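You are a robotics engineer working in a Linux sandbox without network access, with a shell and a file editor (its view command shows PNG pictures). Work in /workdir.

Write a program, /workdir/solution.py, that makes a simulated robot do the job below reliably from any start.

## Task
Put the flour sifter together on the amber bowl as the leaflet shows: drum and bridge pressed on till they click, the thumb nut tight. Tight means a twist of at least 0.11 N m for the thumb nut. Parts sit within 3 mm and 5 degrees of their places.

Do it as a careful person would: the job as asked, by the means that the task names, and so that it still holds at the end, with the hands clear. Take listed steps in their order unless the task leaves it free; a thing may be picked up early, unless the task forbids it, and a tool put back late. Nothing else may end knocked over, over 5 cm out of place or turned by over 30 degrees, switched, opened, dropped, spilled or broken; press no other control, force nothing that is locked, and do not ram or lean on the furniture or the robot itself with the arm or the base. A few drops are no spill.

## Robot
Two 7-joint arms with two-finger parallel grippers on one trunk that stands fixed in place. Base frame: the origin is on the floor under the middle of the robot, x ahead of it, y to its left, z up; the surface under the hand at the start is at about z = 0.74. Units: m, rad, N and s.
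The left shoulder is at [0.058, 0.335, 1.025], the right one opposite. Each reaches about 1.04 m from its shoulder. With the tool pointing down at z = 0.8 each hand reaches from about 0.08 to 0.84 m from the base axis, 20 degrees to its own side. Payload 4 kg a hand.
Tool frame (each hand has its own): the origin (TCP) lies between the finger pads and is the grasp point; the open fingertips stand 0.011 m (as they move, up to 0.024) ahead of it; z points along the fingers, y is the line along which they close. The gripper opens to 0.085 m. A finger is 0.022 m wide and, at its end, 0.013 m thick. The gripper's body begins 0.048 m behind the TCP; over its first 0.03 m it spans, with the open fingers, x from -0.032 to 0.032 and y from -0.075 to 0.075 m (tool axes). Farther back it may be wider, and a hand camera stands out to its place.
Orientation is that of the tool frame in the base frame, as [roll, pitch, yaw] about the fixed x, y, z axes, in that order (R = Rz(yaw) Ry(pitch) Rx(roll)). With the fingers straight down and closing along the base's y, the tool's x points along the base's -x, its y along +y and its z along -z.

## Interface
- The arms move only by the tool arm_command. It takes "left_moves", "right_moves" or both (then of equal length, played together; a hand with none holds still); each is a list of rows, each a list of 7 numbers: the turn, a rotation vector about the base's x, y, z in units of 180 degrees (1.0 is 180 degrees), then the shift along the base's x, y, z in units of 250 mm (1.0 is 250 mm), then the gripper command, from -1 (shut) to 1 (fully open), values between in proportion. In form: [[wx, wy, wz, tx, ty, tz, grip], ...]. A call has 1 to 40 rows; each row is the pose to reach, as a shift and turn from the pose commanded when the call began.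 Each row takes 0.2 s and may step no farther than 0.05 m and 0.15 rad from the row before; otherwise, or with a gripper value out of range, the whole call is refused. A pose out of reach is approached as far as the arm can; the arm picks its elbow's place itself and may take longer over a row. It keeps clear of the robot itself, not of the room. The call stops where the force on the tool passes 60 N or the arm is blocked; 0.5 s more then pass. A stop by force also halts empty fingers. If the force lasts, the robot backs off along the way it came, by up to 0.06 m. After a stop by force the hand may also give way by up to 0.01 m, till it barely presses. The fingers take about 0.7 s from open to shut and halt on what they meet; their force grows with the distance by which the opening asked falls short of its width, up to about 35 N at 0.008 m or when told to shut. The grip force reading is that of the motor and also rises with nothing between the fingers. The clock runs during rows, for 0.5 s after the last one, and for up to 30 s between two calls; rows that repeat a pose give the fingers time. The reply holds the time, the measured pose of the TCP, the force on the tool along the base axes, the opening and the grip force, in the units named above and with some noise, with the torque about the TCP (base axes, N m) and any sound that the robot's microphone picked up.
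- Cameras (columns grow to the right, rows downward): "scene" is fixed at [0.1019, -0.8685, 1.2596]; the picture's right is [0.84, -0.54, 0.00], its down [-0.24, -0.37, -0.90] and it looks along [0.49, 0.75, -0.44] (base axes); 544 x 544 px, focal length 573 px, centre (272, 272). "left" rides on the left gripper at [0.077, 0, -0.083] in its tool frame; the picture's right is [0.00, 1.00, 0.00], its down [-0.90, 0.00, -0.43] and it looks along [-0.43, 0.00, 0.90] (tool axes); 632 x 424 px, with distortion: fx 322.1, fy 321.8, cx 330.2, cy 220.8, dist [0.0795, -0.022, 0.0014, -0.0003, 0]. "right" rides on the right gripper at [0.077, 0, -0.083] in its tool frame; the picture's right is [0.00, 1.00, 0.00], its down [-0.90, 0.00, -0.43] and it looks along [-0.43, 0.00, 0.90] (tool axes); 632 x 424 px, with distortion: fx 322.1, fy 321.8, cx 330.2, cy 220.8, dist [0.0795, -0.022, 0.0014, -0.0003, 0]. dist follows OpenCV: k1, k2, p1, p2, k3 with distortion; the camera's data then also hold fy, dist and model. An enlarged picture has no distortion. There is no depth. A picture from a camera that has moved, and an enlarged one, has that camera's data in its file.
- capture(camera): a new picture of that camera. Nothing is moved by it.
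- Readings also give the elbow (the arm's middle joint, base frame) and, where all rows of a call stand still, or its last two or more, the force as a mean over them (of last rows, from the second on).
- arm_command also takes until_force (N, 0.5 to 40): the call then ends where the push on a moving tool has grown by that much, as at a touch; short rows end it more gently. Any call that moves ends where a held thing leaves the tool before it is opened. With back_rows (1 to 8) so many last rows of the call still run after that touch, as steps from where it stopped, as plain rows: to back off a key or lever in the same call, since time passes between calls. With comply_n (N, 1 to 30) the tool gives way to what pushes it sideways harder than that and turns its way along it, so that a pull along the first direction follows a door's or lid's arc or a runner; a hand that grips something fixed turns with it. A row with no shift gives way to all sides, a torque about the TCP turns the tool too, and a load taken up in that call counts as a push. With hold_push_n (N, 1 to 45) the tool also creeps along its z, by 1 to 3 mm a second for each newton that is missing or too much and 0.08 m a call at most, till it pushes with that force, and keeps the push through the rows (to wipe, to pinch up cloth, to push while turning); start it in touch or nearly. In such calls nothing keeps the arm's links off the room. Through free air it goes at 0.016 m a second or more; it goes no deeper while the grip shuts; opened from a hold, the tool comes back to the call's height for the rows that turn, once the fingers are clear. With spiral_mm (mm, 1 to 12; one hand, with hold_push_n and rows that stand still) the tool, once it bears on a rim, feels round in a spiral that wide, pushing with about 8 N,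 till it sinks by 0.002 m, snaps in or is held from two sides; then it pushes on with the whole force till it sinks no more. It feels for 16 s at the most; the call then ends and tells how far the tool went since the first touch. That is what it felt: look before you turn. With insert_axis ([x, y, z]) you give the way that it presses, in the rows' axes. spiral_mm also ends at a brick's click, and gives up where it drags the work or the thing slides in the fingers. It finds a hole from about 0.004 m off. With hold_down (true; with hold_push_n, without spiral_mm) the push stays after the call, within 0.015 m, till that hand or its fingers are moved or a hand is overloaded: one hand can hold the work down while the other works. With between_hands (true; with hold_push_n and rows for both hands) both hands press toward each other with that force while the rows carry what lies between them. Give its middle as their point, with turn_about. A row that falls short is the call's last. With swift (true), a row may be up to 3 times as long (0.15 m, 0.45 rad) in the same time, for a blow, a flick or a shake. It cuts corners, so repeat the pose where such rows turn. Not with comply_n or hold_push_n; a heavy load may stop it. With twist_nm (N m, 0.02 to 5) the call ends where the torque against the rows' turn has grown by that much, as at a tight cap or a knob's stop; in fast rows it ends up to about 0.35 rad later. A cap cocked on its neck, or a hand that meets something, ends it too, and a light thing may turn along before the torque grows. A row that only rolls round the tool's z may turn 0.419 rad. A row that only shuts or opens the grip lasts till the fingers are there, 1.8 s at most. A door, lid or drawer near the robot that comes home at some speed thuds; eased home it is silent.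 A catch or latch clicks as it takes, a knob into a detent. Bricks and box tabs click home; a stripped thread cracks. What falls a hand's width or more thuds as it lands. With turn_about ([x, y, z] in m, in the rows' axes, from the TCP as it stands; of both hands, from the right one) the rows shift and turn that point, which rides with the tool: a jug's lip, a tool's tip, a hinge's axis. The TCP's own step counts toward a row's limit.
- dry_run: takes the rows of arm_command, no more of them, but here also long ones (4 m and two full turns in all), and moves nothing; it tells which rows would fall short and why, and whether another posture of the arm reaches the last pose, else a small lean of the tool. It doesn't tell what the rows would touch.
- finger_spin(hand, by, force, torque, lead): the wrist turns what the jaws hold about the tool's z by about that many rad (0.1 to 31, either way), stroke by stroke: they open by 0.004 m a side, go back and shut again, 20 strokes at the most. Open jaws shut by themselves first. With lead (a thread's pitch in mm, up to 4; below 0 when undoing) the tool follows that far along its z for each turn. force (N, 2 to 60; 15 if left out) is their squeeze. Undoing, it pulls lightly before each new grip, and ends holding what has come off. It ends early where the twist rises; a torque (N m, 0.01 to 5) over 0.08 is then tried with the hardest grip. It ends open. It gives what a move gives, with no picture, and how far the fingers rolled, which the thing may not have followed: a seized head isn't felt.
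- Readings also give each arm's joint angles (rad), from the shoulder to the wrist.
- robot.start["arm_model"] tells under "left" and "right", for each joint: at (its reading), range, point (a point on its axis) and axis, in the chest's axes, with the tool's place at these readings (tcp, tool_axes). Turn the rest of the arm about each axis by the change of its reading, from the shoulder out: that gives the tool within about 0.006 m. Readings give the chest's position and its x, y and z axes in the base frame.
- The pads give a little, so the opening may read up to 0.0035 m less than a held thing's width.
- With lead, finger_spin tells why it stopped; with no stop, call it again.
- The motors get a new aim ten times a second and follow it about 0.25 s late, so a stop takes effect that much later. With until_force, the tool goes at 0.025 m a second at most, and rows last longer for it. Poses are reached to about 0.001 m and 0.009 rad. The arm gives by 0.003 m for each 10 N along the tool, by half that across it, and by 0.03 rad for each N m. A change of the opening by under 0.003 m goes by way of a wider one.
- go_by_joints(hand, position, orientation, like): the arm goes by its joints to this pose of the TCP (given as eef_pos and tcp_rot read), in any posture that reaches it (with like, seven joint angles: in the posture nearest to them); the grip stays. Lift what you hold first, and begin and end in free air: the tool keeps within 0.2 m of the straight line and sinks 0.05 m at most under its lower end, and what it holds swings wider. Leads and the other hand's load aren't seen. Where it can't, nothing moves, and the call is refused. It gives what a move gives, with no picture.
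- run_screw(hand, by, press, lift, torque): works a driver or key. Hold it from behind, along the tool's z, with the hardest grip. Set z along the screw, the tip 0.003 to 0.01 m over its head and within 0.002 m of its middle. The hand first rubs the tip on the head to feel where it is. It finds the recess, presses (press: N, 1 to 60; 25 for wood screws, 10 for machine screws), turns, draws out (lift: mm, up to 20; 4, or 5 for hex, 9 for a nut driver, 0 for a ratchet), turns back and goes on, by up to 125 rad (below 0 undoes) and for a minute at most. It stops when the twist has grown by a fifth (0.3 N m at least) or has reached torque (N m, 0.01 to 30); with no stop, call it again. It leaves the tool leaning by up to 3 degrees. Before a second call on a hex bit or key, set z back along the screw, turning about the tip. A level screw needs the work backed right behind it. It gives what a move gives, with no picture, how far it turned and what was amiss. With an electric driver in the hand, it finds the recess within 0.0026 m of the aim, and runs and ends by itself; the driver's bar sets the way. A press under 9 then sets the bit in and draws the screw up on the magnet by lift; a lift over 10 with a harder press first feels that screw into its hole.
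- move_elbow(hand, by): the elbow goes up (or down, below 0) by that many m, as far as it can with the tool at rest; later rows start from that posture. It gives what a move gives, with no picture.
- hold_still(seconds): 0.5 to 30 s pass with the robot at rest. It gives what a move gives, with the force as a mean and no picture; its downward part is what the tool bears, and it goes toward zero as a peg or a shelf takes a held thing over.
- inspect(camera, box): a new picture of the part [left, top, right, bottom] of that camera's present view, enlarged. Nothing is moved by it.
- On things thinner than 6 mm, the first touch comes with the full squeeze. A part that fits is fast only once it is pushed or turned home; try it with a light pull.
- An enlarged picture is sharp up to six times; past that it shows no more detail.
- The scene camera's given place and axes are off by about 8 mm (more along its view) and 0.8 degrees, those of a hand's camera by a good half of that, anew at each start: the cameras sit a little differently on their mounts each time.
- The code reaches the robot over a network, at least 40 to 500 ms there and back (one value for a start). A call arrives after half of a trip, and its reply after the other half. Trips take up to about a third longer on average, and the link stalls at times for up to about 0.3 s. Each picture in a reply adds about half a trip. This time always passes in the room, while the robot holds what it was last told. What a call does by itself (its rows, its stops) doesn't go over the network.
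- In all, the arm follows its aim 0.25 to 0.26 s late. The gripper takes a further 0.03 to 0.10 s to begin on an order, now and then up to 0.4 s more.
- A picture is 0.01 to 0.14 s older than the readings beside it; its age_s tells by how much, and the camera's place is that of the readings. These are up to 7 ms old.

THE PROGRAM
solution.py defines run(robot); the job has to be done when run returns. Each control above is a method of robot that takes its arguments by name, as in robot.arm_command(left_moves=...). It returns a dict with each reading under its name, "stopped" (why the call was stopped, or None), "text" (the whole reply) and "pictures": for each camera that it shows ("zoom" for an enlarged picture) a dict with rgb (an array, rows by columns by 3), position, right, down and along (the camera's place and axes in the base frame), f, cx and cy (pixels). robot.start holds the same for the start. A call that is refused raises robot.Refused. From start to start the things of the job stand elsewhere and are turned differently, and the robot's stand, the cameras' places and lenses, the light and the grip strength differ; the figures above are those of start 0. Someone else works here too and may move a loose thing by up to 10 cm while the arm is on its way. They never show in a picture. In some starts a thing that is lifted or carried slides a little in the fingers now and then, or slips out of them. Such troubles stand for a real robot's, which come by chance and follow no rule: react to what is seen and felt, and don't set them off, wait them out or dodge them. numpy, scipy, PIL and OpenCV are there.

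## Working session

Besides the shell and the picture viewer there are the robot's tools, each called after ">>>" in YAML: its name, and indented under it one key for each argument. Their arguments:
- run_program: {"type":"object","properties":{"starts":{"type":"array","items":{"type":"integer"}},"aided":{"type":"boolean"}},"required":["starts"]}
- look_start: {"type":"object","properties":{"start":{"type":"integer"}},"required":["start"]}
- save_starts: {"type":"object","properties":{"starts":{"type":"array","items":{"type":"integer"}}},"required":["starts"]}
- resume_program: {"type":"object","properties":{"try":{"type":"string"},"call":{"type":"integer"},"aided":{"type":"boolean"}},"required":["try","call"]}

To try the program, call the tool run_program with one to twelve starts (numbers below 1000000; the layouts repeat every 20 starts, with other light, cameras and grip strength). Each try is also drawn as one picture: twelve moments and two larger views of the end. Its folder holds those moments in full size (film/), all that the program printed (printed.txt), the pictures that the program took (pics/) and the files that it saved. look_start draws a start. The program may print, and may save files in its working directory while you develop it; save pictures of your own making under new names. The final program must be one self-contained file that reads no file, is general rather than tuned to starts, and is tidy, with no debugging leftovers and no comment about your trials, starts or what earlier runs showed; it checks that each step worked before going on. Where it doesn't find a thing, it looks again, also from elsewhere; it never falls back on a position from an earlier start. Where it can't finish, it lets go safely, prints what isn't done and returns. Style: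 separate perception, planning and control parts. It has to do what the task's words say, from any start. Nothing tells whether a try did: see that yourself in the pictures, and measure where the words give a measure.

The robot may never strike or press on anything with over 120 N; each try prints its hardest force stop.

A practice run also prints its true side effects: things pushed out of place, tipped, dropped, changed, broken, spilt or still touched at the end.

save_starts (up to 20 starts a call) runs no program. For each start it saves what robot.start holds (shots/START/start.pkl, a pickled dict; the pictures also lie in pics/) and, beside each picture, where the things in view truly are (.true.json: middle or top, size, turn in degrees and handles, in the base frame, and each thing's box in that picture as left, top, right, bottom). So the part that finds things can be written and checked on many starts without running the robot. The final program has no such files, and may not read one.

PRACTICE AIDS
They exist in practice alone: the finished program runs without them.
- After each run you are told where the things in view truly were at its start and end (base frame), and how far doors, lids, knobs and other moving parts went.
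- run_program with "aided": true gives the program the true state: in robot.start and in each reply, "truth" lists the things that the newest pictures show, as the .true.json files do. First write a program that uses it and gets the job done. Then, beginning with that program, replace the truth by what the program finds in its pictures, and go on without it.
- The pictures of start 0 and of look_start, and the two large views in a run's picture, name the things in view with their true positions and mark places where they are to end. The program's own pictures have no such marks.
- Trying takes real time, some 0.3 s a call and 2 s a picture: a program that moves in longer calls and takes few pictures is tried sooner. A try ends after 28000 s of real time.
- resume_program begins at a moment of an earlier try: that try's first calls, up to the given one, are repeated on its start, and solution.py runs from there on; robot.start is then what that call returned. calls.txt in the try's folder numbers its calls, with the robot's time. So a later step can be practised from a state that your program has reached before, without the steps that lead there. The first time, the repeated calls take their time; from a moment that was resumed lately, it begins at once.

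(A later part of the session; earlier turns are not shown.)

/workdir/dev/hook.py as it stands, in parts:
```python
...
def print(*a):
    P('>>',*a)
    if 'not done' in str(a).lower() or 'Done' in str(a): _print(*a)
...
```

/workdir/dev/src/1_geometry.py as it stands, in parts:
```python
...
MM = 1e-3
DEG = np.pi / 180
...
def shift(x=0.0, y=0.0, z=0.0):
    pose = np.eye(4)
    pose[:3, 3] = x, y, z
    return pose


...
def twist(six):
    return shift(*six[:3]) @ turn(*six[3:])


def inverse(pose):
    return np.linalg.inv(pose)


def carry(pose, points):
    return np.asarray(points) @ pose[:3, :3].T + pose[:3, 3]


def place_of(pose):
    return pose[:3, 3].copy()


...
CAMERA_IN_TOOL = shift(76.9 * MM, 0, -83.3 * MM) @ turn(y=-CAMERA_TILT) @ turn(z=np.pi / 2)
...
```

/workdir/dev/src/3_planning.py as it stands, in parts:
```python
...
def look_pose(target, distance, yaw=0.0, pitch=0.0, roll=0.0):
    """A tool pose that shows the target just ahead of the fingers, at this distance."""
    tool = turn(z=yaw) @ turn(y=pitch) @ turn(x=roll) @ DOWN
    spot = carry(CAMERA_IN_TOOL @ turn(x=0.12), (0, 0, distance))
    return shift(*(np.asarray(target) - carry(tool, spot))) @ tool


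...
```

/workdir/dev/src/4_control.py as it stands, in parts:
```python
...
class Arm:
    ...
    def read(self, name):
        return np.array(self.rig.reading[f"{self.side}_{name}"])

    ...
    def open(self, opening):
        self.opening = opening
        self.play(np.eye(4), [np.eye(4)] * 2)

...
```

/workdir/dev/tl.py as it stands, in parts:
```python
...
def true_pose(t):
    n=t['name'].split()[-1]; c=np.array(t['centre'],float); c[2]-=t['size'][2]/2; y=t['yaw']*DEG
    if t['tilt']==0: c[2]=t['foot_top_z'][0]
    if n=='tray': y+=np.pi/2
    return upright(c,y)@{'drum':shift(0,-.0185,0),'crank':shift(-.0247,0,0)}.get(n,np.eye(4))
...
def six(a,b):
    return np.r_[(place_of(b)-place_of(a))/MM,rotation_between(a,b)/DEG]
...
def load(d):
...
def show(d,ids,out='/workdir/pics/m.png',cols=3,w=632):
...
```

>>> run_program:
  starts: [22]
  aided: true

```text
start 22: the program crashed; ended at 204 s after 97 calls; force stops 0; side effects: none; picture: runs/010_start22/film.png
truly, at the start (base frame, m): amber bowl middle [0.429, -0.078, 0.77], turned 112.0 degrees; sifter collar middle [0.376, 0.181, 0.757], turned -89.0 degrees; mesh disc middle [0.54, 0.2, 0.754], turned 17.0 degrees; sifter paddle middle [0.527, -0.312, 0.79], turned 57.0 degrees; sifter crank middle [0.4, -0.345, 0.762], turned 140.0 degrees; sifter drum middle [0.337, -0.459, 0.775], turned 87.0 degrees; sifter bridge middle [0.536, 0.306, 0.755], turned -176.0 degrees; thumb nut middle [0.602, -0.507, 0.751], turned -96.0 degrees; mesh tray middle [0.454, 0.222, 0.746], turned -89.0 degrees; drum tray middle [0.46, -0.395, 0.746], turned -90.0 degrees; sifter leaflet middle [0.747, -0.04, 0.873], turned -89.0 degrees
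truly, at the end (base frame, m): amber bowl middle [0.429, -0.078, 0.77], turned 112.0 degrees; sifter collar middle [0.43, -0.077, 0.803], turned -89.0 degrees; mesh disc middle [0.43, -0.078, 0.813], turned 17.0 degrees; sifter paddle middle [0.527, -0.312, 0.79], turned 57.0 degrees; sifter crank middle [0.4, -0.345, 0.762], turned 140.0 degrees; sifter drum middle [0.337, -0.459, 0.775], turned 87.0 degrees; sifter bridge middle [0.536, 0.306, 0.755], turned -176.0 degrees; thumb nut middle [0.602, -0.507, 0.751], turned -96.0 degrees; drum tray middle [0.46, -0.395, 0.746], turned -90.0 degrees; mesh tray middle [0.454, 0.222, 0.746], turned -89.0 degrees
Traceback (most recent call last):
  File "solution.py", line 1143, in run
    try: _run(robot)
         ~~~~^^^^^^^
  File "solution.py", line 1096, in run
    job.assemble(step)
    ~~~~~~~~~~~~^^^^^^
  File "solution.py", line 1075, in assemble
    arm, grasp, goal = self.pick(step)
                       ~~~~~~~~~^^^^^^
  File "solution.py", line 993, in pick
    self.travel(arm, look_pose(middle, 0.23, heading(pose @ grasp.tool), 0.2, 0.45))
    ~~~~~~~~~~~^^^^^^^^^^^^^^^^^^^^^^^^^^^^^^^^^^^^^^^^^^^^^^^^^^^^^^^^^^^^^^^^^^^^^
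  File "solution.py", line 903, in travel
    self.fly(arm, end)
    ~~~~~~~~^^^^^^^^^^
  File "solution.py", line 911, in fly
    arm.move(*route(arm.pose, end, self.things(), 0.04, 0.11))
    ~~~~~~~~^^^^^^^^^^^^^^^^^^^^^^^^^^^^^^^^^^^^^^^^^^^^^^^^^^
  File "solution.py", line 814, in move
    raise Setback(f"the {self.side} arm fell short of its aim")
<run_path>.Setback: the right arm fell short of its aim
```

```bash
cd /workdir; cut -c1-260 runs/010_start22/out.txt | sed 's/arm_co //' | tail -n +20
```

```text
  c22 t46 l 18  p[ 340.8  500.3 1040.4] f[0.3, 0.1, -0.8] w85.2 q7 0.53 
  c23 t48 r 5  p[ 439.5 -419.5 1068.8] f[-0.4, 0.3, -0.1] w85.0 q7 0.30 
  c25 t51 r 6  p[ 556.9 -262.1 1069.7] f[0.0, -0.6, 0.2] w85.0 q7 -0.35 
  c27 t53 r 7  p[ 437.1  -79.4 1068. ] f[0.3, -0.2, 0.1] w85.0 q7 -0.91 
  c29 t61 r 12  p[ 317.8 -438.9  934.3] f[0.1, 0.0, -0.4] w85.0 q7 0.03 
    fit#6 drum v[13] at[ 353.  -454.3  740.8] yaw87.5 tilt0.4 d[-2.   1.7 -1.2  0.3  0.3  0.2] sup0.90 col0.81 err[0.1 0.1 0.2 0.1 0.1 0.1]
  c31 t65 r 10  p[ 320.6 -405.7  926.2] f[0.9, -0.4, 0.3] w85.0 q7 -0.23 
    fit#7 drum v[14] at[ 350.2 -459.7  740.2] yaw87.3 tilt0.6 d[-4.8 -3.7 -1.8 -0.2  0.5  0.1] sup0.91 col0.88 err[0.1 0.1 0.2 0.1 0.1 0.1]
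  c33 t69 r 10  p[ 361.8 -439.4  937.7] f[-0.1, -0.7, -0.1] w85.0 q7 1.35 
    fit#8 drum v[15] at[ 350.9 -463.9  742.5] yaw87.4 tilt0.6 d[-4.1 -7.9  0.5 -0.5  0.3  0.2] sup0.91 col0.85 err[0.1 0.1 0.1 0.1 0.1 0.1]
  c35 t73 r 13  p[ 326.9 -514.   924.6] f[-0.3, -0.4, -0.3] w85.0 q7 1.31 
    fit#9 drum v[16] at[ 351.1 -454.9  742.4] yaw87.5 tilt0.5 d[-3.9  1.1  0.4  0.5  0.1  0.2] sup0.84 col0.80 err[0.1 0.1 0.2 0.1 0.1 0.2]
  c37 t77 r 14  p[ 391.5 -460.6  934.4] f[0.2, 0.1, -0.3] w85.0 q7 -0.66 
    fit#10 drum v[17] at[ 356.7 -452.9  742.1] yaw87.5 tilt0.6 d[ 1.7  3.1  0.1  0.6 -0.2  0.2] sup0.78 col0.78 err[0.1 0.1 0.1 0.1 0.1 0.2]
  c39 t80 r 10  p[ 370.7 -416.5  933.5] f[0.1, 0.4, 0.3] w85.0 q7 -1.89 
    fit#11 drum v[18] at[ 361.4 -456.4  740.7] yaw87.5 tilt0.5 d[ 6.4 -0.4 -1.3  0.3 -0.3  0.3] sup0.94 col0.78 err[0.1 0.1 0.1 0.1 0.1 0.1]
>> calibrated right 0.3942744092881526
    fit#12 bowl v[1, 2, 3, 10, 11, 12] at[425.5 -78.8 741.1] yaw-0.0 tilt0.8 d[-4.5 -0.8  1.1 -0.8  0.1  0. ] sup0.55 col0.71 err[0.3 0.3 0.2 0.2 0.3 0. ]
    fit#13 bowl v[1, 2, 3, 10, 11, 12] at[674.  248.8 738.2] yaw0.0 tilt0.7 d[-2.  -0.2 -1.8 -0.  -0.7  0. ] sup0.31 col0.60 err[0.5 0.7 1.  0.8 0.5 0. ]
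    fit#14 bowl v[1, 2, 3, 10, 11, 12] at[459.1 -99.1 741.3] yaw-0.0 tilt0.7 d[ 2.1 -0.1  1.3 -0.1  0.7  0. ] sup0.24 col0.63 err[0.5 0.6 0.5 0.5 0.5 0. ]
    fit#15 collar v[1, 2, 3, 10, 11, 12] at[374.  178.6 745.6] yaw0.0 tilt1.4 d[-2.  -1.4  3.6 -0.3 -1.4  0. ] sup0.69 col0.75 err[0.1 0.1 0.1 0.1 0.2 0. ]
    fit#16 collar v[1, 2, 3, 10, 11, 12] at[ 344.7 -463.9  741. ] yaw-0.0 tilt1.2 d[-1.3  1.1 -1.   0.5 -1.1  0. ] sup0.38 col0.58 err[0.3 0.2 0.5 0.4 0.4 0. ]
    fit#17 collar v[1, 2, 3, 10, 11, 12] at[ 379.  -456.6  741.5] yaw-0.0 tilt0.7 d[-3.  -0.6 -0.5  0.1 -0.7  0. ] sup0.32 col0.35 err[0.3 0.3 0.6 0.4 0.4 0. ]
    fit#18 mesh disc v[1, 2, 3, 10, 11, 12] at[383.3 176.6 741.2] yaw0.0 tilt2.1 d[-7.7 -0.4 -0.8  1.7  1.2  0. ] sup0.56 col0.53 err[0.2 0.1 0.2 0.2 0.3 0. ]
    fit#19 mesh disc v[1, 2, 3, 10, 11, 12] at[537.2 201.6 743.9] yaw0.0 tilt0.7 d[-3.8  0.6  1.9 -0.1 -0.7  0. ] sup0.75 col1.00 err[0.1 0.1 0.2 0.2 0.3 0. ]
    fit#20 mesh disc v[1, 2, 3, 10, 11, 12] at[ 360.4 -463.6  738.3] yaw-0.0 tilt2.4 d[-6.6 -1.6 -3.7  1.3 -2.   0. ] sup0.48 col0.56 err[0.3 0.3 0.6 0.4 0.4 0. ]
    fit#21 drum v[1, 2, 3, 10, 11, 12] at[ 359.3 -461.7  745.6] yaw85.0 tilt1.4 d[ 1.3  0.3  3.6 -0.6 -1.3  0.8] sup0.63 col0.65 err[0.2 0.3 0.4 0.2 0.2 0.3]
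    fit#22 drum v[1, 2, 3, 10, 11, 12] at[381.9 160.3 738.9] yaw44.8 tilt1.8 d[-3.1 -1.7 -3.1  1.8  0.2  1.2] sup0.41 col0.38 err[0.2 0.2 0.2 0.2 0.2 0.8]
    fit#23 drum v[1, 2, 3, 10, 11, 12] at[426.9 -78.  743.3] yaw-148.2 tilt1.5 d[-3.1  0.   1.3  1.2 -0.9 -0.1] sup0.52 col0.00 err[0.1 0.2 0.2 0.2 0.2 0.6]
    fit#24 paddle v[1, 2, 3, 10, 11, 12] at[ 529.5 -312.   741.6] yaw56.8 tilt0.5 d[ 1.5  0.  -0.4 -0.2  0.5  0.6] sup0.81 col0.82 err[0.1 0.1 0.3 0.2 0.3 0.1]
    fit#25 paddle v[1, 2, 3, 10, 11, 12] at[348.1 355.  743.2] yaw92.0 tilt1.5 d[0.1 1.  1.2 1.5 0.  2.8] sup0.41 col0.71 err[0.2 0.3 0.3 0.4 0.5 0.2]
    fit#26 paddle v[1, 2, 3, 10, 11, 12] at[685.4 518.2 743.1] yaw91.4 tilt1.1 d[-4.6  2.2  1.1 -0.3 -1.1  2.2] sup0.53 col0.72 err[1.1 0.3 1.6 0.3 0.8 0.3]
    fit#27 bridge v[1, 2, 3, 10, 11, 12] at[281.3 276.5 742.8] yaw90.8 tilt1.7 d[-7.7 -2.5  0.8  0.5 -1.7  2. ] sup0.37 col0.36 err[0.5 0.4 0.6 0.8 0.7 0.4]
    fit#28 bridge v[1, 2, 3, 10, 11, 12] at[281.4 234.1 741.1] yaw90.8 tilt1.6 d[-7.6 -2.9 -0.9  0.9 -1.4  1.9] sup0.35 col0.35 err[0.3 0.4 0.5 0.8 0.5 0.3]
    fit#29 bridge v[1, 2, 3, 10, 11, 12] at[304.4 144.3 743.2] yaw91.6 tilt1.2 d[ 9.4 -2.7  1.2  0.8  0.9 -1.1] sup0.40 col0.54 err[0.3 0.3 0.4 0.7 0.5 0.3]
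    fit#30 crank v[1, 2, 3, 10, 11, 12] at[ 381.6 -331.2  741.7] yaw-39.0 tilt1.3 d[-3.4  1.8 -0.3 -1.3  0.  -2.3] sup0.82 col0.52 err[0.2 0.2 0.4 0.8 0.7 0.4]
    fit#31 crank v[1, 2, 3, 10, 11, 12] at[ 420.6 -362.8  742.3] yaw140.8 tilt1.0 d[-0.4  0.2  0.3 -1.   0.2  2.9] sup0.94 col0.47 err[0.2 0.2 0.4 0.6 0.6 0.3]
    fit#32 crank v[1, 2, 3, 10, 11, 12] at[721.6 -69.2 742.7] yaw-88.1 tilt0.7 d[-2.4  2.8  0.7 -0.7 -0.2 -4. ] sup0.53 col0.16 err[0.4 0.3 0.6 0.9 0.8 0.5]
    fit#33 thumb nut v[1, 2, 3, 10, 11, 12] at[ 605.  -506.5  744. ] yaw-0.0 tilt0.6 d[-1.  -0.5  2.   0.5 -0.3  0. ] sup0.82 col0.89 err[0.2 0.3 0.5 0.8 0.8 0. ]
    fit#34 thumb nut v[1, 2, 3, 10, 11, 12] at[ 605.1 -506.6  743.8] yaw-0.0 tilt0.5 d[ 1.1  5.4  1.8  0.3 -0.3  0. ] sup0.82 col0.89 err[0.2 0.3 0.5 0.8 0.8 0. ]
    fit#35 thumb nut v[1, 2, 3, 10, 11, 12] at[ 604.8 -506.3  744.1] yaw-0.0 tilt0.6 d[ 4.8 -2.3  2.1  0.5 -0.4  0. ] sup0.83 col0.89 err[0.2 0.3 0.5 0.8 0.8 0. ]
  c41 t114 r 17  p[ 339.9 -501.  1040.3] f[-0.4, 0.0, -0.2] w85.0 q7 0.61 
  c42 t117 l 9  p[346.  236.4 877.3] f[0.3, 0.0, 1.1] w85.2 q7 0.87 
  c43 t118 l 2  p[346.6 236.4 877.1] f[-0.4, 0.1, -0.4] w22.7 q7 0.88 
    fit#36 collar v[19] at[376.3 181.2 743.5] yaw-0.0 tilt0.3 d[ 2.3  2.6 -2.1  0.2  1.7 -0. ] sup0.99 col0.92 err[0.  0.1 0.1 0.1 0.1 0. ]
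  c45 t121 l 7  p[376.3 244.2 823.9] f[-0.2, 1.1, 0.1] w22.7 q7 -0.11 
    fit#37 collar v[20] at[377.6 180.6 744.2] yaw-0.0 tilt0.1 d[ 1.3 -0.6  0.7  0.2 -0.4 -0. ] sup0.93 col0.91 err[0.1 0.1 0.1 0.1 0.1 0. ]
    fit#38 collar v[19, 20] at[376.3 180.7 742.8] yaw-0.0 tilt0.9 d[-1.4  0.1 -1.4 -0.4  0.9  0. ] sup0.84 col0.89 err[0.  0.1 0.1 0.1 0.1 0. ]
  c47 t123 l 2  p[376.  244.3 823.9] f[0.4, 0.0, -0.5] w22.7 q7 -0.11 
  c48 t124 l 2  p[376.8 243.9 824.1] f[-0.2, -0.1, 0.0] w22.7 q7 -0.12 
  c49 t125 l 2  p[376.1 242.9 824. ] f[0.5, -0.1, 0.1] w22.7 q7 -0.13 
  c50 t129 l 14 {'until_force': 4} p[375.8 242.5 782.1] f[0.3, 0.2, -0.6] w22.7 q7 -0.10 
  c51 t130 l 2  p[376.9 243.5 782.4] f[0.4, -0.7, 0.0] w22.7 q7 -0.09 
  c52 t131 l 2  p[375.6 243.7 782.5] f[-0.3, 0.7, 0.1] w22.7 q7 -0.09 
  c53 t132 l 2  p[376.  243.8 781.6] f[-0.8, 0.2, 0.7] w22.7 q7 -0.09 
  c54 t133 l 2  p[376.  244.  781.5] f[0.5, 0.2, -0.3] w4.9 q7 -0.08 
    fit#39 collar v[21] at[377.4 181.  744.4] yaw0.7 tilt0.2 d[1.1 0.7 2.  0.1 0.1 0.7] sup0.89 col0.94 err[1.4 0.1 0.3 0.1 0.1 1.3]
>> in hand [ 1.12 -0.7  -2.02  0.09 -0.1  -0.67]
  c56 t135 l 4  p[376.1 243.6 801.8] f[-0.6, 0.7, 0.0] w4.9 q7 -0.10 
  c57 t139 l 18  p[425.6 -16.1 857.7] f[-0.9, -0.1, -0.8] w4.9 q7 -0.66 
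    fit#40 collar v[22] at[426.7 -78.6 820.7] yaw0.6 tilt0.4 d[1.1 0.7 1.9 0.2 0.1 0.6] sup0.96 col0.66 err[1.4 0.1 0.3 0.1 0.1 1.2]
>> in hand [ 1.04 -0.71 -1.91  0.23 -0.13 -0.63]
    fit#41 bowl v[22] at[430.2 -78.  741.1] yaw-0.0 tilt0.8 d[ 4.7  0.7 -0.   0.   0.  -0. ] sup0.86 col0.45 err[0.1 0.1 0.  0.  0.  0. ]
  c59 t141 l 3  p[430.5 -14.  844.1] f[-0.5, -0.1, 0.1] w4.9 q7 -0.65 
  c60 t142 l 2  p[429.7 -14.9 844.1] f[0.7, 0.9, -0.4] w4.9 q7 -0.66 
  c61 t143 l 2  p[430.  -15.1 843.2] f[0.1, 0.3, 0.0] w4.9 q7 -0.66 
  c62 t147 l 15 {'until_force': 3} p[429.5 -14.9 827.3] f[-0.6, -0.6, 1.1] w4.9 q7 -0.65 | stopped in row 15 (left hand): the force on the tool changed by as much as was asked; the commanded pose now lies on the row's line, as far along as the tool got
>> seated collar [-0.02 -0.16 -2.51 -0.    0.06  0.4 ]
  c63 t149 l 2  p[429.5 -14.9 827.3] f[-0.3, 0.8, 0.1] w22.8 q7 -0.65 
  c64 t150 l 5  p[429.8 -14.8 877.5] f[-0.2, -0.4, 0.0] w22.8 q7 -0.67 
  c65 t152 l 5  p[404.9 -17.1 946.4] f[0.7, 0.1, 0.9] w22.8 q7 -0.35 
  c67 t154 l 7  p[ 403.6 -138.8  946.7] f[0.5, 0.1, 0.0] w22.8 q7 -1.02 
    fit#42 collar v[23, 24] at[429.5 -77.  789.7] yaw0.0 tilt0.2 d[-0.7  1.  -1.4 -0.1 -0.1  0. ] sup0.98 col0.77 err[0.  0.  0.1 0.1 0.1 0. ]
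>> checked collar [-0.66  1.02 -1.39 -0.11 -0.14  0.  ]
  c69 t159 l 14  p[509.  260.1 864.4] f[0.2, -0.5, -0.8] w22.8 q7 0.73 
  c70 t161 l 2  p[509.  260.2 864.5] f[-0.3, -0.9, -0.3] w29.9 q7 0.72 
    fit#43 mesh disc v[25] at[540.  199.7 743.2] yaw-0.0 tilt0.5 d[ 2.9 -1.9 -0.7 -0.2  1.1 -0. ] sup0.96 col1.00 err[0.1 0.1 0.2 0.2 0.2 0. ]
  c72 t163 l 7  p[540.  200.6 816.3] f[1.0, -0.8, -0.1] w29.9 q7 -0.01 
    fit#44 mesh disc v[26] at[539.6 199.8 744. ] yaw-0.0 tilt0.4 d[-0.5  0.1  0.8  0.6 -0.1 -0. ] sup0.97 col1.00 err[0.1 0.  0.1 0.2 0.2 0. ]
    fit#45 mesh disc v[25, 26] at[540.1 199.9 744. ] yaw-0.0 tilt0.7 d[ 0.5  0.1  0.  -0.1  0.3  0. ] sup0.92 col1.00 err[0.  0.  0.1 0.1 0.1 0. ]
  c74 t165 l 2  p[540.8 199.9 816.6] f[1.0, -0.7, -0.5] w29.9 q7 -0.01 
  c75 t166 l 2  p[539.6 199.6 816. ] f[0.2, -0.5, 0.5] w29.9 q7 -0.02 
  c76 t167 l 2  p[540.  200.  816.4] f[-0.6, -0.4, 0.1] w29.9 q7 -0.01 
  c77 t171 l 15 {'until_force': 4} p[539.9 199.9 773. ] f[-0.3, 0.3, 0.4] w29.9 q7 0.01 
  c78 t172 l 2  p[539.8 200.2 772.7] f[0.1, -0.4, -0.4] w29.9 q7 0.00 
  c79 t173 l 2  p[540.4 200.1 772.1] f[0.0, -0.2, -0.1] w29.9 q7 0.01 
  c80 t174 l 2  p[540.5 199.9 773.2] f[0.7, 0.7, -0.1] w29.9 q7 0.01 
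  c81 t175 l 2  p[540.3 199.4 774.1] f[-0.2, -0.9, 2.1] w11.7 q7 0.00 
    fit#46 mesh disc v[27] at[539.9 199.1 744.7] yaw0.5 tilt0.4 d[-0.1 -0.6  1.   0.1  0.4  0.4] sup0.98 col1.00 err[0.1 0.1 0.1 0.2 0.4 1.7]
>> in hand [-0.13  0.59 -0.97  0.11 -0.37 -0.44]
  c83 t177 l 4  p[540.5 199.7 793.3] f[0.2, 0.1, -0.8] w11.7 q7 -0.01 
  c84 t182 l 19  p[430.1 -78.2 864.9] f[-0.3, 0.0, -0.3] w11.7 q7 -0.64 
    fit#47 mesh disc v[28] at[429.8 -78.7 835.7] yaw-0.3 tilt1.0 d[ 0.1 -0.6  1.1  0.1  1.  -0.4] sup0.93 col1.00 err[0.2 0.1 0.1 0.2 0.4 1.7]
>> in hand [ 0.1   0.61 -1.06  0.11 -0.97  0.41]
    fit#48 collar v[28] at[429.6 -77.4 791.1] yaw0.0 tilt0.0 d[ 0.1 -0.3 -0.   0.   0.   0. ] sup0.96 col0.20 err[0.  0.1 0.  0.  0.  0. ]
  c86 t183 l 3  p[429.8 -77.7 851.6] f[0.8, 0.6, -0.3] w11.7 q7 -0.63 
  c87 t185 l 2  p[429.9 -77.7 851.4] f[-0.4, -0.1, -0.2] w11.7 q7 -0.63 
  c88 t186 l 2  p[429.9 -77.7 851.3] f[-1.0, -0.4, -0.3] w11.7 q7 -0.63 
  c89 t190 l 18 {'until_force': 3} p[429.9 -77.8 832.8] f[-0.2, 0.2, 0.4] w11.7 q7 -0.62 | stopped in row 18 (left hand): the force on the tool changed by as much as was asked; the commanded pose now lies on the row's line, as far along as the tool got
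>> seated mesh disc [ 0.18 -0.05 -1.35 -0.24 -0.29 -0.  ]
  c90 t191 l 2  p[429.9 -77.8 832.8] f[-0.1, 0.2, -0.5] w29.5 q7 -0.62 
  c91 t193 l 5  p[429.8 -78.2 882.6] f[-0.6, -0.3, -0.6] w29.5 q7 -0.65 
  c92 t195 l 5  p[404.3 -18.  945.1] f[-0.6, -0.7, 0.2] w29.5 q7 -0.22 
  c94 t197 l 7  p[ 402.2 -135.   945.4] f[0.4, 0.0, 0.0] w29.5 q7 -0.94 
    fit#49 mesh disc v[29, 30] at[429.8 -78.  802.9] yaw0.0 tilt0.6 d[ 0.2 -0.6 -1.2  0.5  0.3  0. ] sup0.92 col0.92 err[0.  0.  0.1 0.1 0.1 0. ]
>> checked mesh disc [ 0.22 -0.62 -1.2   0.49  0.29  0.  ]
  c96 t202 l 18  p[ 339.2  499.7 1039.9] f[0.3, 1.2, 0.4] w29.5 q7 0.71 
  c97 t204 r 8  p[ 305.9 -433.8  921.8] f[-0.1, -0.6, -0.1] w85.0 q7 -0.14 | right hand out of reach, approached as far as the arm can: row 7 (row 7: joint 4 at its end (1 is at the shoulder); short by 0.02 m and 0.07 rad)
```

```bash
cd /workdir; cut -c1-200 runs/010_start22/out.txt | sed 's/arm_co //' | head -20; python3 - <<'E'
exec(open('/workdir/dev/tl.py').read())
V,L=load('/workdir/runs/010_start22')
for i in (1,10): print(six(np.eye(4),V.raw[i]['mount']))
show('/workdir/runs/010_start22',['v1','v2','v3','v10','v11','v12',0,1,2,3,4,5],cols=3,w=560)
E
```

```text
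  c1 t5 r 21  p[ 349.6 -481.8 1039. ] f[0.3, -0.3, 0.3] w85.0 q7 0.67 
  c2 t6 r 2  p[ 339.6 -500.1 1040.4] f[-0.2, -1.5, -0.1] w85.0 q7 0.53 
  c3 t11 l 23  p[ 442.9  406.1 1066.9] f[-0.2, -0.2, -0.3] w85.2 q7 0.52 
  c4 t12 l 2  p[ 438.9  420.2 1069.6] f[0.8, -0.7, 0.5] w85.2 q7 0.33 
  c6 t14 l 6  p[ 558.   259.1 1068.5] f[0.6, -0.7, -0.1] w85.2 q7 -0.22 
  c8 t17 l 7  p[ 437.6   79.9 1069.1] f[0.6, -0.9, 0.7] w85.2 q7 -0.82 
  c10 t23 l 7  p[338.8 195.2 909.1] f[0.1, 0.2, -0.6] w85.2 q7 0.04 
    fit#0 collar v[4] at[373.6 177.3 743. ] yaw-0.0 tilt0.7 d[-2.4  3.3  1.  -0.2  0.6  0. ] sup0.93 col0.94 err[0.1 0.1 0.1 0.3 0.3 0. ]
  c12 t26 l 10  p[347.7 226.5 901.9] f[0.0, 0.5, -0.2] w85.2 q7 0.37 
    fit#1 collar v[5] at[377.2 177.  744.8] yaw0.0 tilt0.7 d[ 1.2  3.   2.8 -0.5 -0.5  0. ] sup0.98 col0.91 err[0.  0.1 0.2 0.1 0.1 0. ]
  c14 t30 l 10  p[383.6 190.5 912.5] f[0.4, 0.2, -0.8] w85.2 q7 -1.25 
    fit#2 collar v[6] at[380.1 178.6 743.2] yaw0.0 tilt0.8 d[ 4.1  4.6  1.2 -0.  -0.8  0. ] sup0.98 col0.91 err[0.1 0.1 0.1 0.1 0.1 0. ]
  c16 t34 l 13  p[343.6 117.  900.5] f[0.3, 0.8, -0.6] w85.2 q7 -1.21 
    fit#3 collar v[7] at[375.3 177.2 741.7] yaw0.0 tilt0.7 d[-0.7  3.2 -0.3 -0.6 -0.3  0. ] sup1.00 col0.94 err[0.  0.1 0.2 0.2 0.2 0. ]
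  c18 t38 l 14  p[410.4 166.8 910.9] f[-0.3, -0.1, 1.0] w85.2 q7 0.71 
    fit#4 collar v[8] at[371.6 180.1 744.4] yaw-0.0 tilt0.4 d[-4.4  6.1  2.4 -0.3  0.3  0. ] sup0.99 col0.90 err[0.1 0.1 0.2 0.1 0.1 0. ]
  c20 t41 l 10  p[395.  212.  908.1] f[0.0, 0.1, 0.7] w85.2 q7 1.81 
    fit#5 collar v[9] at[372.3 183.8 743.2] yaw-0.0 tilt0.7 d[-3.7  9.8  1.2 -0.1  0.7  0. ] sup0.98 col0.94 err[0.  0.1 0.1 0.3 0.3 0. ]
>> calibrated left 0.3965872967071564
  c22 t46 l 18  p[ 340.8  500.3 1040.4] f[0.3, 0.1, -0.8] w85.2 q7 0.53 
[-2.9  -0.68 -0.67 -0.09 -0.21 -1.36]
[ 2.55 -1.77 -4.16  0.49  0.18  0.07]
```

View /workdir/pics/m.png

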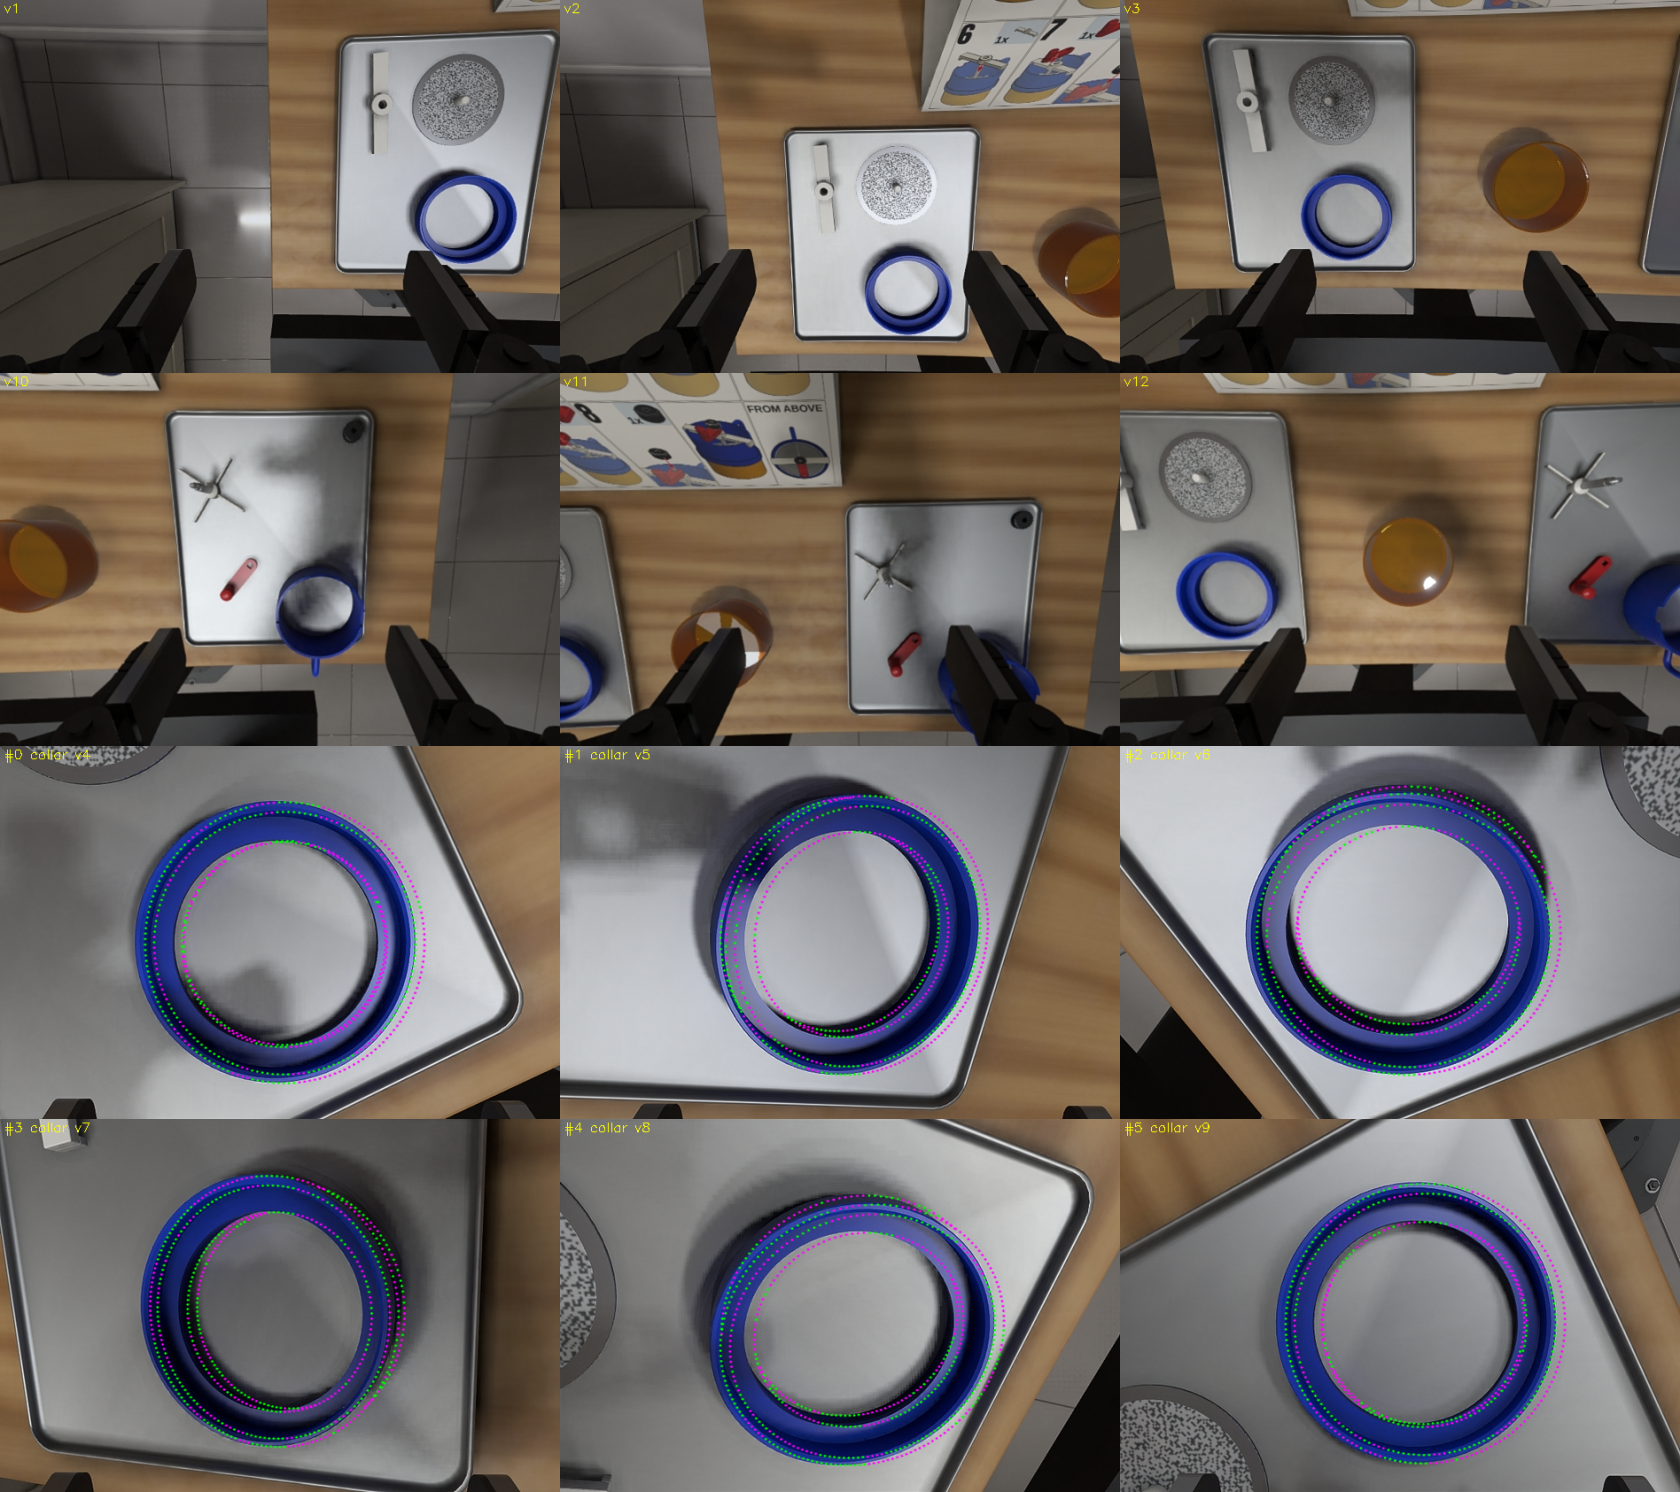

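```bash
cd /workdir/dev; cat > t_cond.py <<'E'
exec(open('/workdir/dev/tl.py').read())
def cov(design):
    T=[look_pose((0,0,0),d,y*DEG,p,r)@shift(y=s) for y,p,r,d,s in design]
    C=[t@CAMERA_IN_TOOL for t in T]
    def res(x):
        return np.concatenate([carry(inverse(c@twist(x[:6])),x[6:])/np.array([.4,.4,.8])/MM for c in C]+[x[:3]/.004,x[3:6]/.009])
    J=np.column_stack([(res(e)-res(0*e))/1e-6 for e in np.eye(9)*1e-6]); S=np.linalg.inv(J.T@J)
    p=carry(inverse(CAMERA_IN_TOOL),(0,0,.02))
    G=np.column_stack([(carry(CAMERA_IN_TOOL@twist(e[:6]),p)-(0,0,.02))/1e-6 for e in np.eye(9)*1e-6])
    print('rot',np.sqrt(np.diag(S))[3:6]/DEG,'tcp',np.sqrt(np.diag(G@S@G.T))/MM,'low',min(t[2,3] for t in T))
cov([(0,.3,0,.25,0),(45,.1,.4,.25,0),(90,-.1,0,.25,0),(20,.2,-.4,.25,0),(-45,-.1,.2,.25,0),(-90,.3,0,.25,0)])
cov([(0,.3,0,.42,0),(0,.1,0,.24,.11),(0,.1,0,.24,-.11),(90,-.1,0,.2,0),(90,.3,.4,.3,.1),(-90,-.1,0,.2,0),(-90,.3,-.4,.3,-.1)])
cov([(0,.3,0,.42,0),(0,.3,.45,.24,.11),(0,.3,-.45,.24,-.11),(100,-.2,0,.2,0),(100,.3,0,.36,.15),(-100,-.2,0,.2,0),(-100,.3,0,.36,-.15)])
cov([(0,.3,0,.42,0),(0,.3,-.45,.24,.11),(0,.3,.45,.24,-.11),(100,-.2,0,.2,0),(100,.3,0,.36,.15),(-100,-.2,0,.2,0),(-100,.3,0,.36,-.15)])
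cov([(0,.4,0,.42,0),(0,.3,-.45,.24,.11),(0,.3,.45,.24,-.11),(100,-.3,0,.2,0),(100,.4,0,.3,.13),(-100,-.3,0,.2,0),(-100,.4,0,.3,-.13),(0,-.3,0,.2,0)])
E
python3 t_cond.py; python3 - <<'E'
exec(open('/workdir/dev/tl.py').read())
import json
rows=[]
for s in range(20):
    T={}
    for f in glob.glob(f'/workdir/shots/{s}/pics/*.true.json'):
        j=json.load(open(f))
        for t in (j if isinstance(j,list) else j.get('things',j.get('truth'))): T[t['name'].split()[-1] if 'tray' not in t['name'] else t['name']]=t
    o=[]
    for n in ('collar','disc','bridge','drum','paddle','crank','nut'):
        if n in T:
            p=place_of(true_pose(T[n])); o.append(f"{n[:3]} {np.hypot(p[0]-.058,abs(p[1])-.335):.2f}{'L' if p[1]>0 else 'R'}")
    print(s,' '.join(o))
E
```

```text
rot [0.45 0.45 0.51] tcp [1.07 1.08 0.62] low 0.13924640630644627
rot [0.13 0.11 0.12] tcp [0.38 0.32 0.8 ] low 0.10699622702108075
rot [0.11 0.09 0.09] tcp [0.36 0.3  0.59] low 0.10669700339832644
rot [0.11 0.09 0.1 ] tcp [0.36 0.31 0.59] low 0.07820252767239488
rot [0.14 0.1  0.11] tcp [0.36 0.29 0.51] low 0.07820252767239488
0 col 0.37L dis 0.54L bri 0.49L dru 0.38R pad 0.53R cra 0.61R nut 0.43R
1 col 0.30L dis 0.49L bri 0.52L dru 0.33R pad 0.50R cra 0.38R nut 0.40R
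2 col 0.35L dis 0.50L bri 0.48L dru 0.32R pad 0.47R cra 0.36R nut 0.57R
3 col 0.44L dis 0.58L bri 0.42L dru 0.38R pad 0.57R cra 0.56R nut 0.42R
4 col 0.34L dis 0.52L bri 0.40L dru 0.39R pad 0.52R cra 0.58R nut 0.36R
5 col 0.31L dis 0.48L bri 0.38L dru 0.32R pad 0.47R cra 0.27R nut 0.31R
6 col 0.43L dis 0.60L bri 0.56L dru 0.39R pad 0.60R cra 0.64R nut 0.61R
7 col 0.38L dis 0.52L bri 0.45L dru 0.40R pad 0.57R cra 0.50R nut 0.50R
8 col 0.32L dis 0.49L bri 0.37L dru 0.31R pad 0.59L cra 0.49R nut 0.33R
9 col 0.24L dis 0.44L bri 0.32L dru 0.26R pad 0.43R cra 0.40R nut 0.38L
10 col 0.24L dis 0.43L bri 0.44L dru 0.33R pad 0.43R cra 0.31R nut 0.44R
11 col 0.39L dis 0.60L bri 0.57L dru 0.44R pad 0.59R cra 0.62R nut 0.58R
12 col 0.59L dis 0.37L bri 0.55L dru 0.31R pad 0.35R cra 0.51R nut 0.59R
13 col 0.37L dis 0.54L bri 0.49L dru 0.39R pad 0.53R cra 0.44R nut 0.60R
14 col 0.35L dis 0.54L bri 0.48L dru 0.41R pad 0.57R cra 0.46R nut 0.49R
15 col 0.27L dis 0.47L bri 0.46L dru 0.35R pad 0.50R cra 0.36R nut 0.57L
16 col 0.45L dis 0.64L bri 0.55L dru 0.46R pad 0.67R cra 0.57R nut 0.65R
17 col 0.37L dis 0.56R bri 0.46L dru 0.32R pad 0.48R cra 0.45R nut 0.37R
18 col 0.37L dis 0.52L bri 0.46L dru 0.39R pad 0.58R cra 0.60R nut 0.41R
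19 col 0.41L dis 0.59L bri 0.56L dru 0.41R pad 0.57R cra 0.65R nut 0.56R
```

```bash
cd /workdir/dev; cat > truth20.py <<'E'
import json,glob
def layout(s):
    T={}
    for f in glob.glob(f'/workdir/shots/{s%20}/pics/*.true.json'):
        j=json.load(open(f))
        for t in (j if isinstance(j,list) else j.get('things',j.get('truth'))): T[t['name'].split()[-1] if 'tray' not in t['name'] else t['name']]=t
    return T
E
python3 - <<'E'
exec(open('/workdir/dev/tl.py').read()); exec(open('/workdir/dev/truth20.py').read())
for s in range(20):
    T=layout(s); p=T['bowl']['centre']
    print(s,np.array(p[:2]),'L %.2f R %.2f'%(np.hypot(p[0]-.058,p[1]-.335),np.hypot(p[0]-.058,p[1]+.335)),'trays',[np.array(T[k]['centre'][:2]) for k in T if 'tray' in k],'leaf',np.array(T['leaflet']['centre'][:2]) if 'leaflet' in T else '', 'nut',np.array(T['nut']['centre'][:2]))
E
```

```text
0 [ 0.55 -0.07] L 0.64 R 0.56 trays [array([0.49, 0.22]), array([ 0.51, -0.4 ])] leaf [ 0.79 -0.09] nut [ 0.47 -0.23]
1 [0.51 0.04] L 0.54 R 0.59 trays [array([0.46, 0.32]), array([ 0.46, -0.29])] leaf [0.74 0.01] nut [ 0.45 -0.4 ]
2 [ 0.43 -0.08] L 0.56 R 0.45 trays [array([0.45, 0.22]), array([ 0.46, -0.4 ])] leaf [ 0.75 -0.04] nut [ 0.6  -0.51]
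3 [ 0.61 -0.11] L 0.71 R 0.60 trays [array([0.55, 0.21]), array([ 0.54, -0.4 ])] leaf  nut [ 0.45 -0.48]
4 [0.41 0.04] L 0.46 R 0.51 trays [array([ 0.49, -0.22]), array([0.49, 0.3 ])] leaf [0.79 0.01] nut [ 0.42 -0.3 ]
5 [ 0.47 -0.01] L 0.54 R 0.52 trays [array([0.45, 0.26]), array([ 0.45, -0.33])] leaf [ 0.74 -0.03] nut [ 0.3  -0.14]
6 [0.64 0.01] L 0.67 R 0.68 trays [array([0.55, 0.26]), array([ 0.55, -0.36])] leaf [ 0.85 -0.03] nut [ 0.64 -0.52]
7 [0.51 0.11] L 0.51 R 0.64 trays [array([0.5 , 0.41]), array([ 0.5 , -0.22])] leaf  nut [ 0.46 -0.03]
8 [0.39 0.15] L 0.38 R 0.58 trays [array([0.46, 0.42]), array([ 0.44, -0.2 ])] leaf  nut [ 0.39 -0.3 ]
9 [0.45 0.1 ] L 0.46 R 0.59 trays [array([0.41, 0.43]), array([ 0.4, -0.2])] leaf [0.69 0.13] nut [0.31 0.05]
10 [0.36 0.09] L 0.39 R 0.52 trays [array([0.39, 0.42]), array([ 0.41, -0.19])] leaf [0.69 0.09] nut [ 0.5  -0.38]
11 [ 0.58 -0.09] L 0.67 R 0.58 trays [array([ 0.54, -0.4 ]), array([0.54, 0.24])] leaf  nut [ 0.62 -0.44]
12 [ 0.36 -0.  ] L 0.46 R 0.45 trays [array([0.46, 0.27]), array([ 0.46, -0.34])] leaf [ 0.74 -0.04] nut [ 0.6  -0.55]
13 [0.59 0.01] L 0.62 R 0.64 trays [array([0.49, 0.28]), array([ 0.51, -0.29])] leaf [0.79 0.01] nut [ 0.63 -0.5 ]
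14 [0.45 0.08] L 0.47 R 0.57 trays [array([ 0.5 , -0.18]), array([0.5 , 0.42])] leaf [0.79 0.12] nut [ 0.55 -0.37]
15 [0.52 0.14] L 0.50 R 0.66 trays [array([0.44, 0.39]), array([ 0.45, -0.22])] leaf [0.74 0.06] nut [0.53 0.02]
16 [0.64 0.03] L 0.65 R 0.69 trays [array([0.61, 0.32]), array([ 0.61, -0.3 ])] leaf  nut [ 0.69 -0.17]
17 [ 0.37 -0.08] L 0.52 R 0.40 trays [array([0.46, 0.21]), array([ 0.45, -0.38])] leaf [ 0.74 -0.09] nut [ 0.4  -0.47]
18 [0.52 0.04] L 0.55 R 0.60 trays [array([ 0.5 , -0.24]), array([0.49, 0.28])] leaf [0.79 0.06] nut [ 0.46 -0.35]
19 [ 0.46 -0.11] L 0.59 R 0.46 trays [array([0.55, 0.23]), array([ 0.56, -0.4 ])] leaf  nut [ 0.55 -0.6 ]
```

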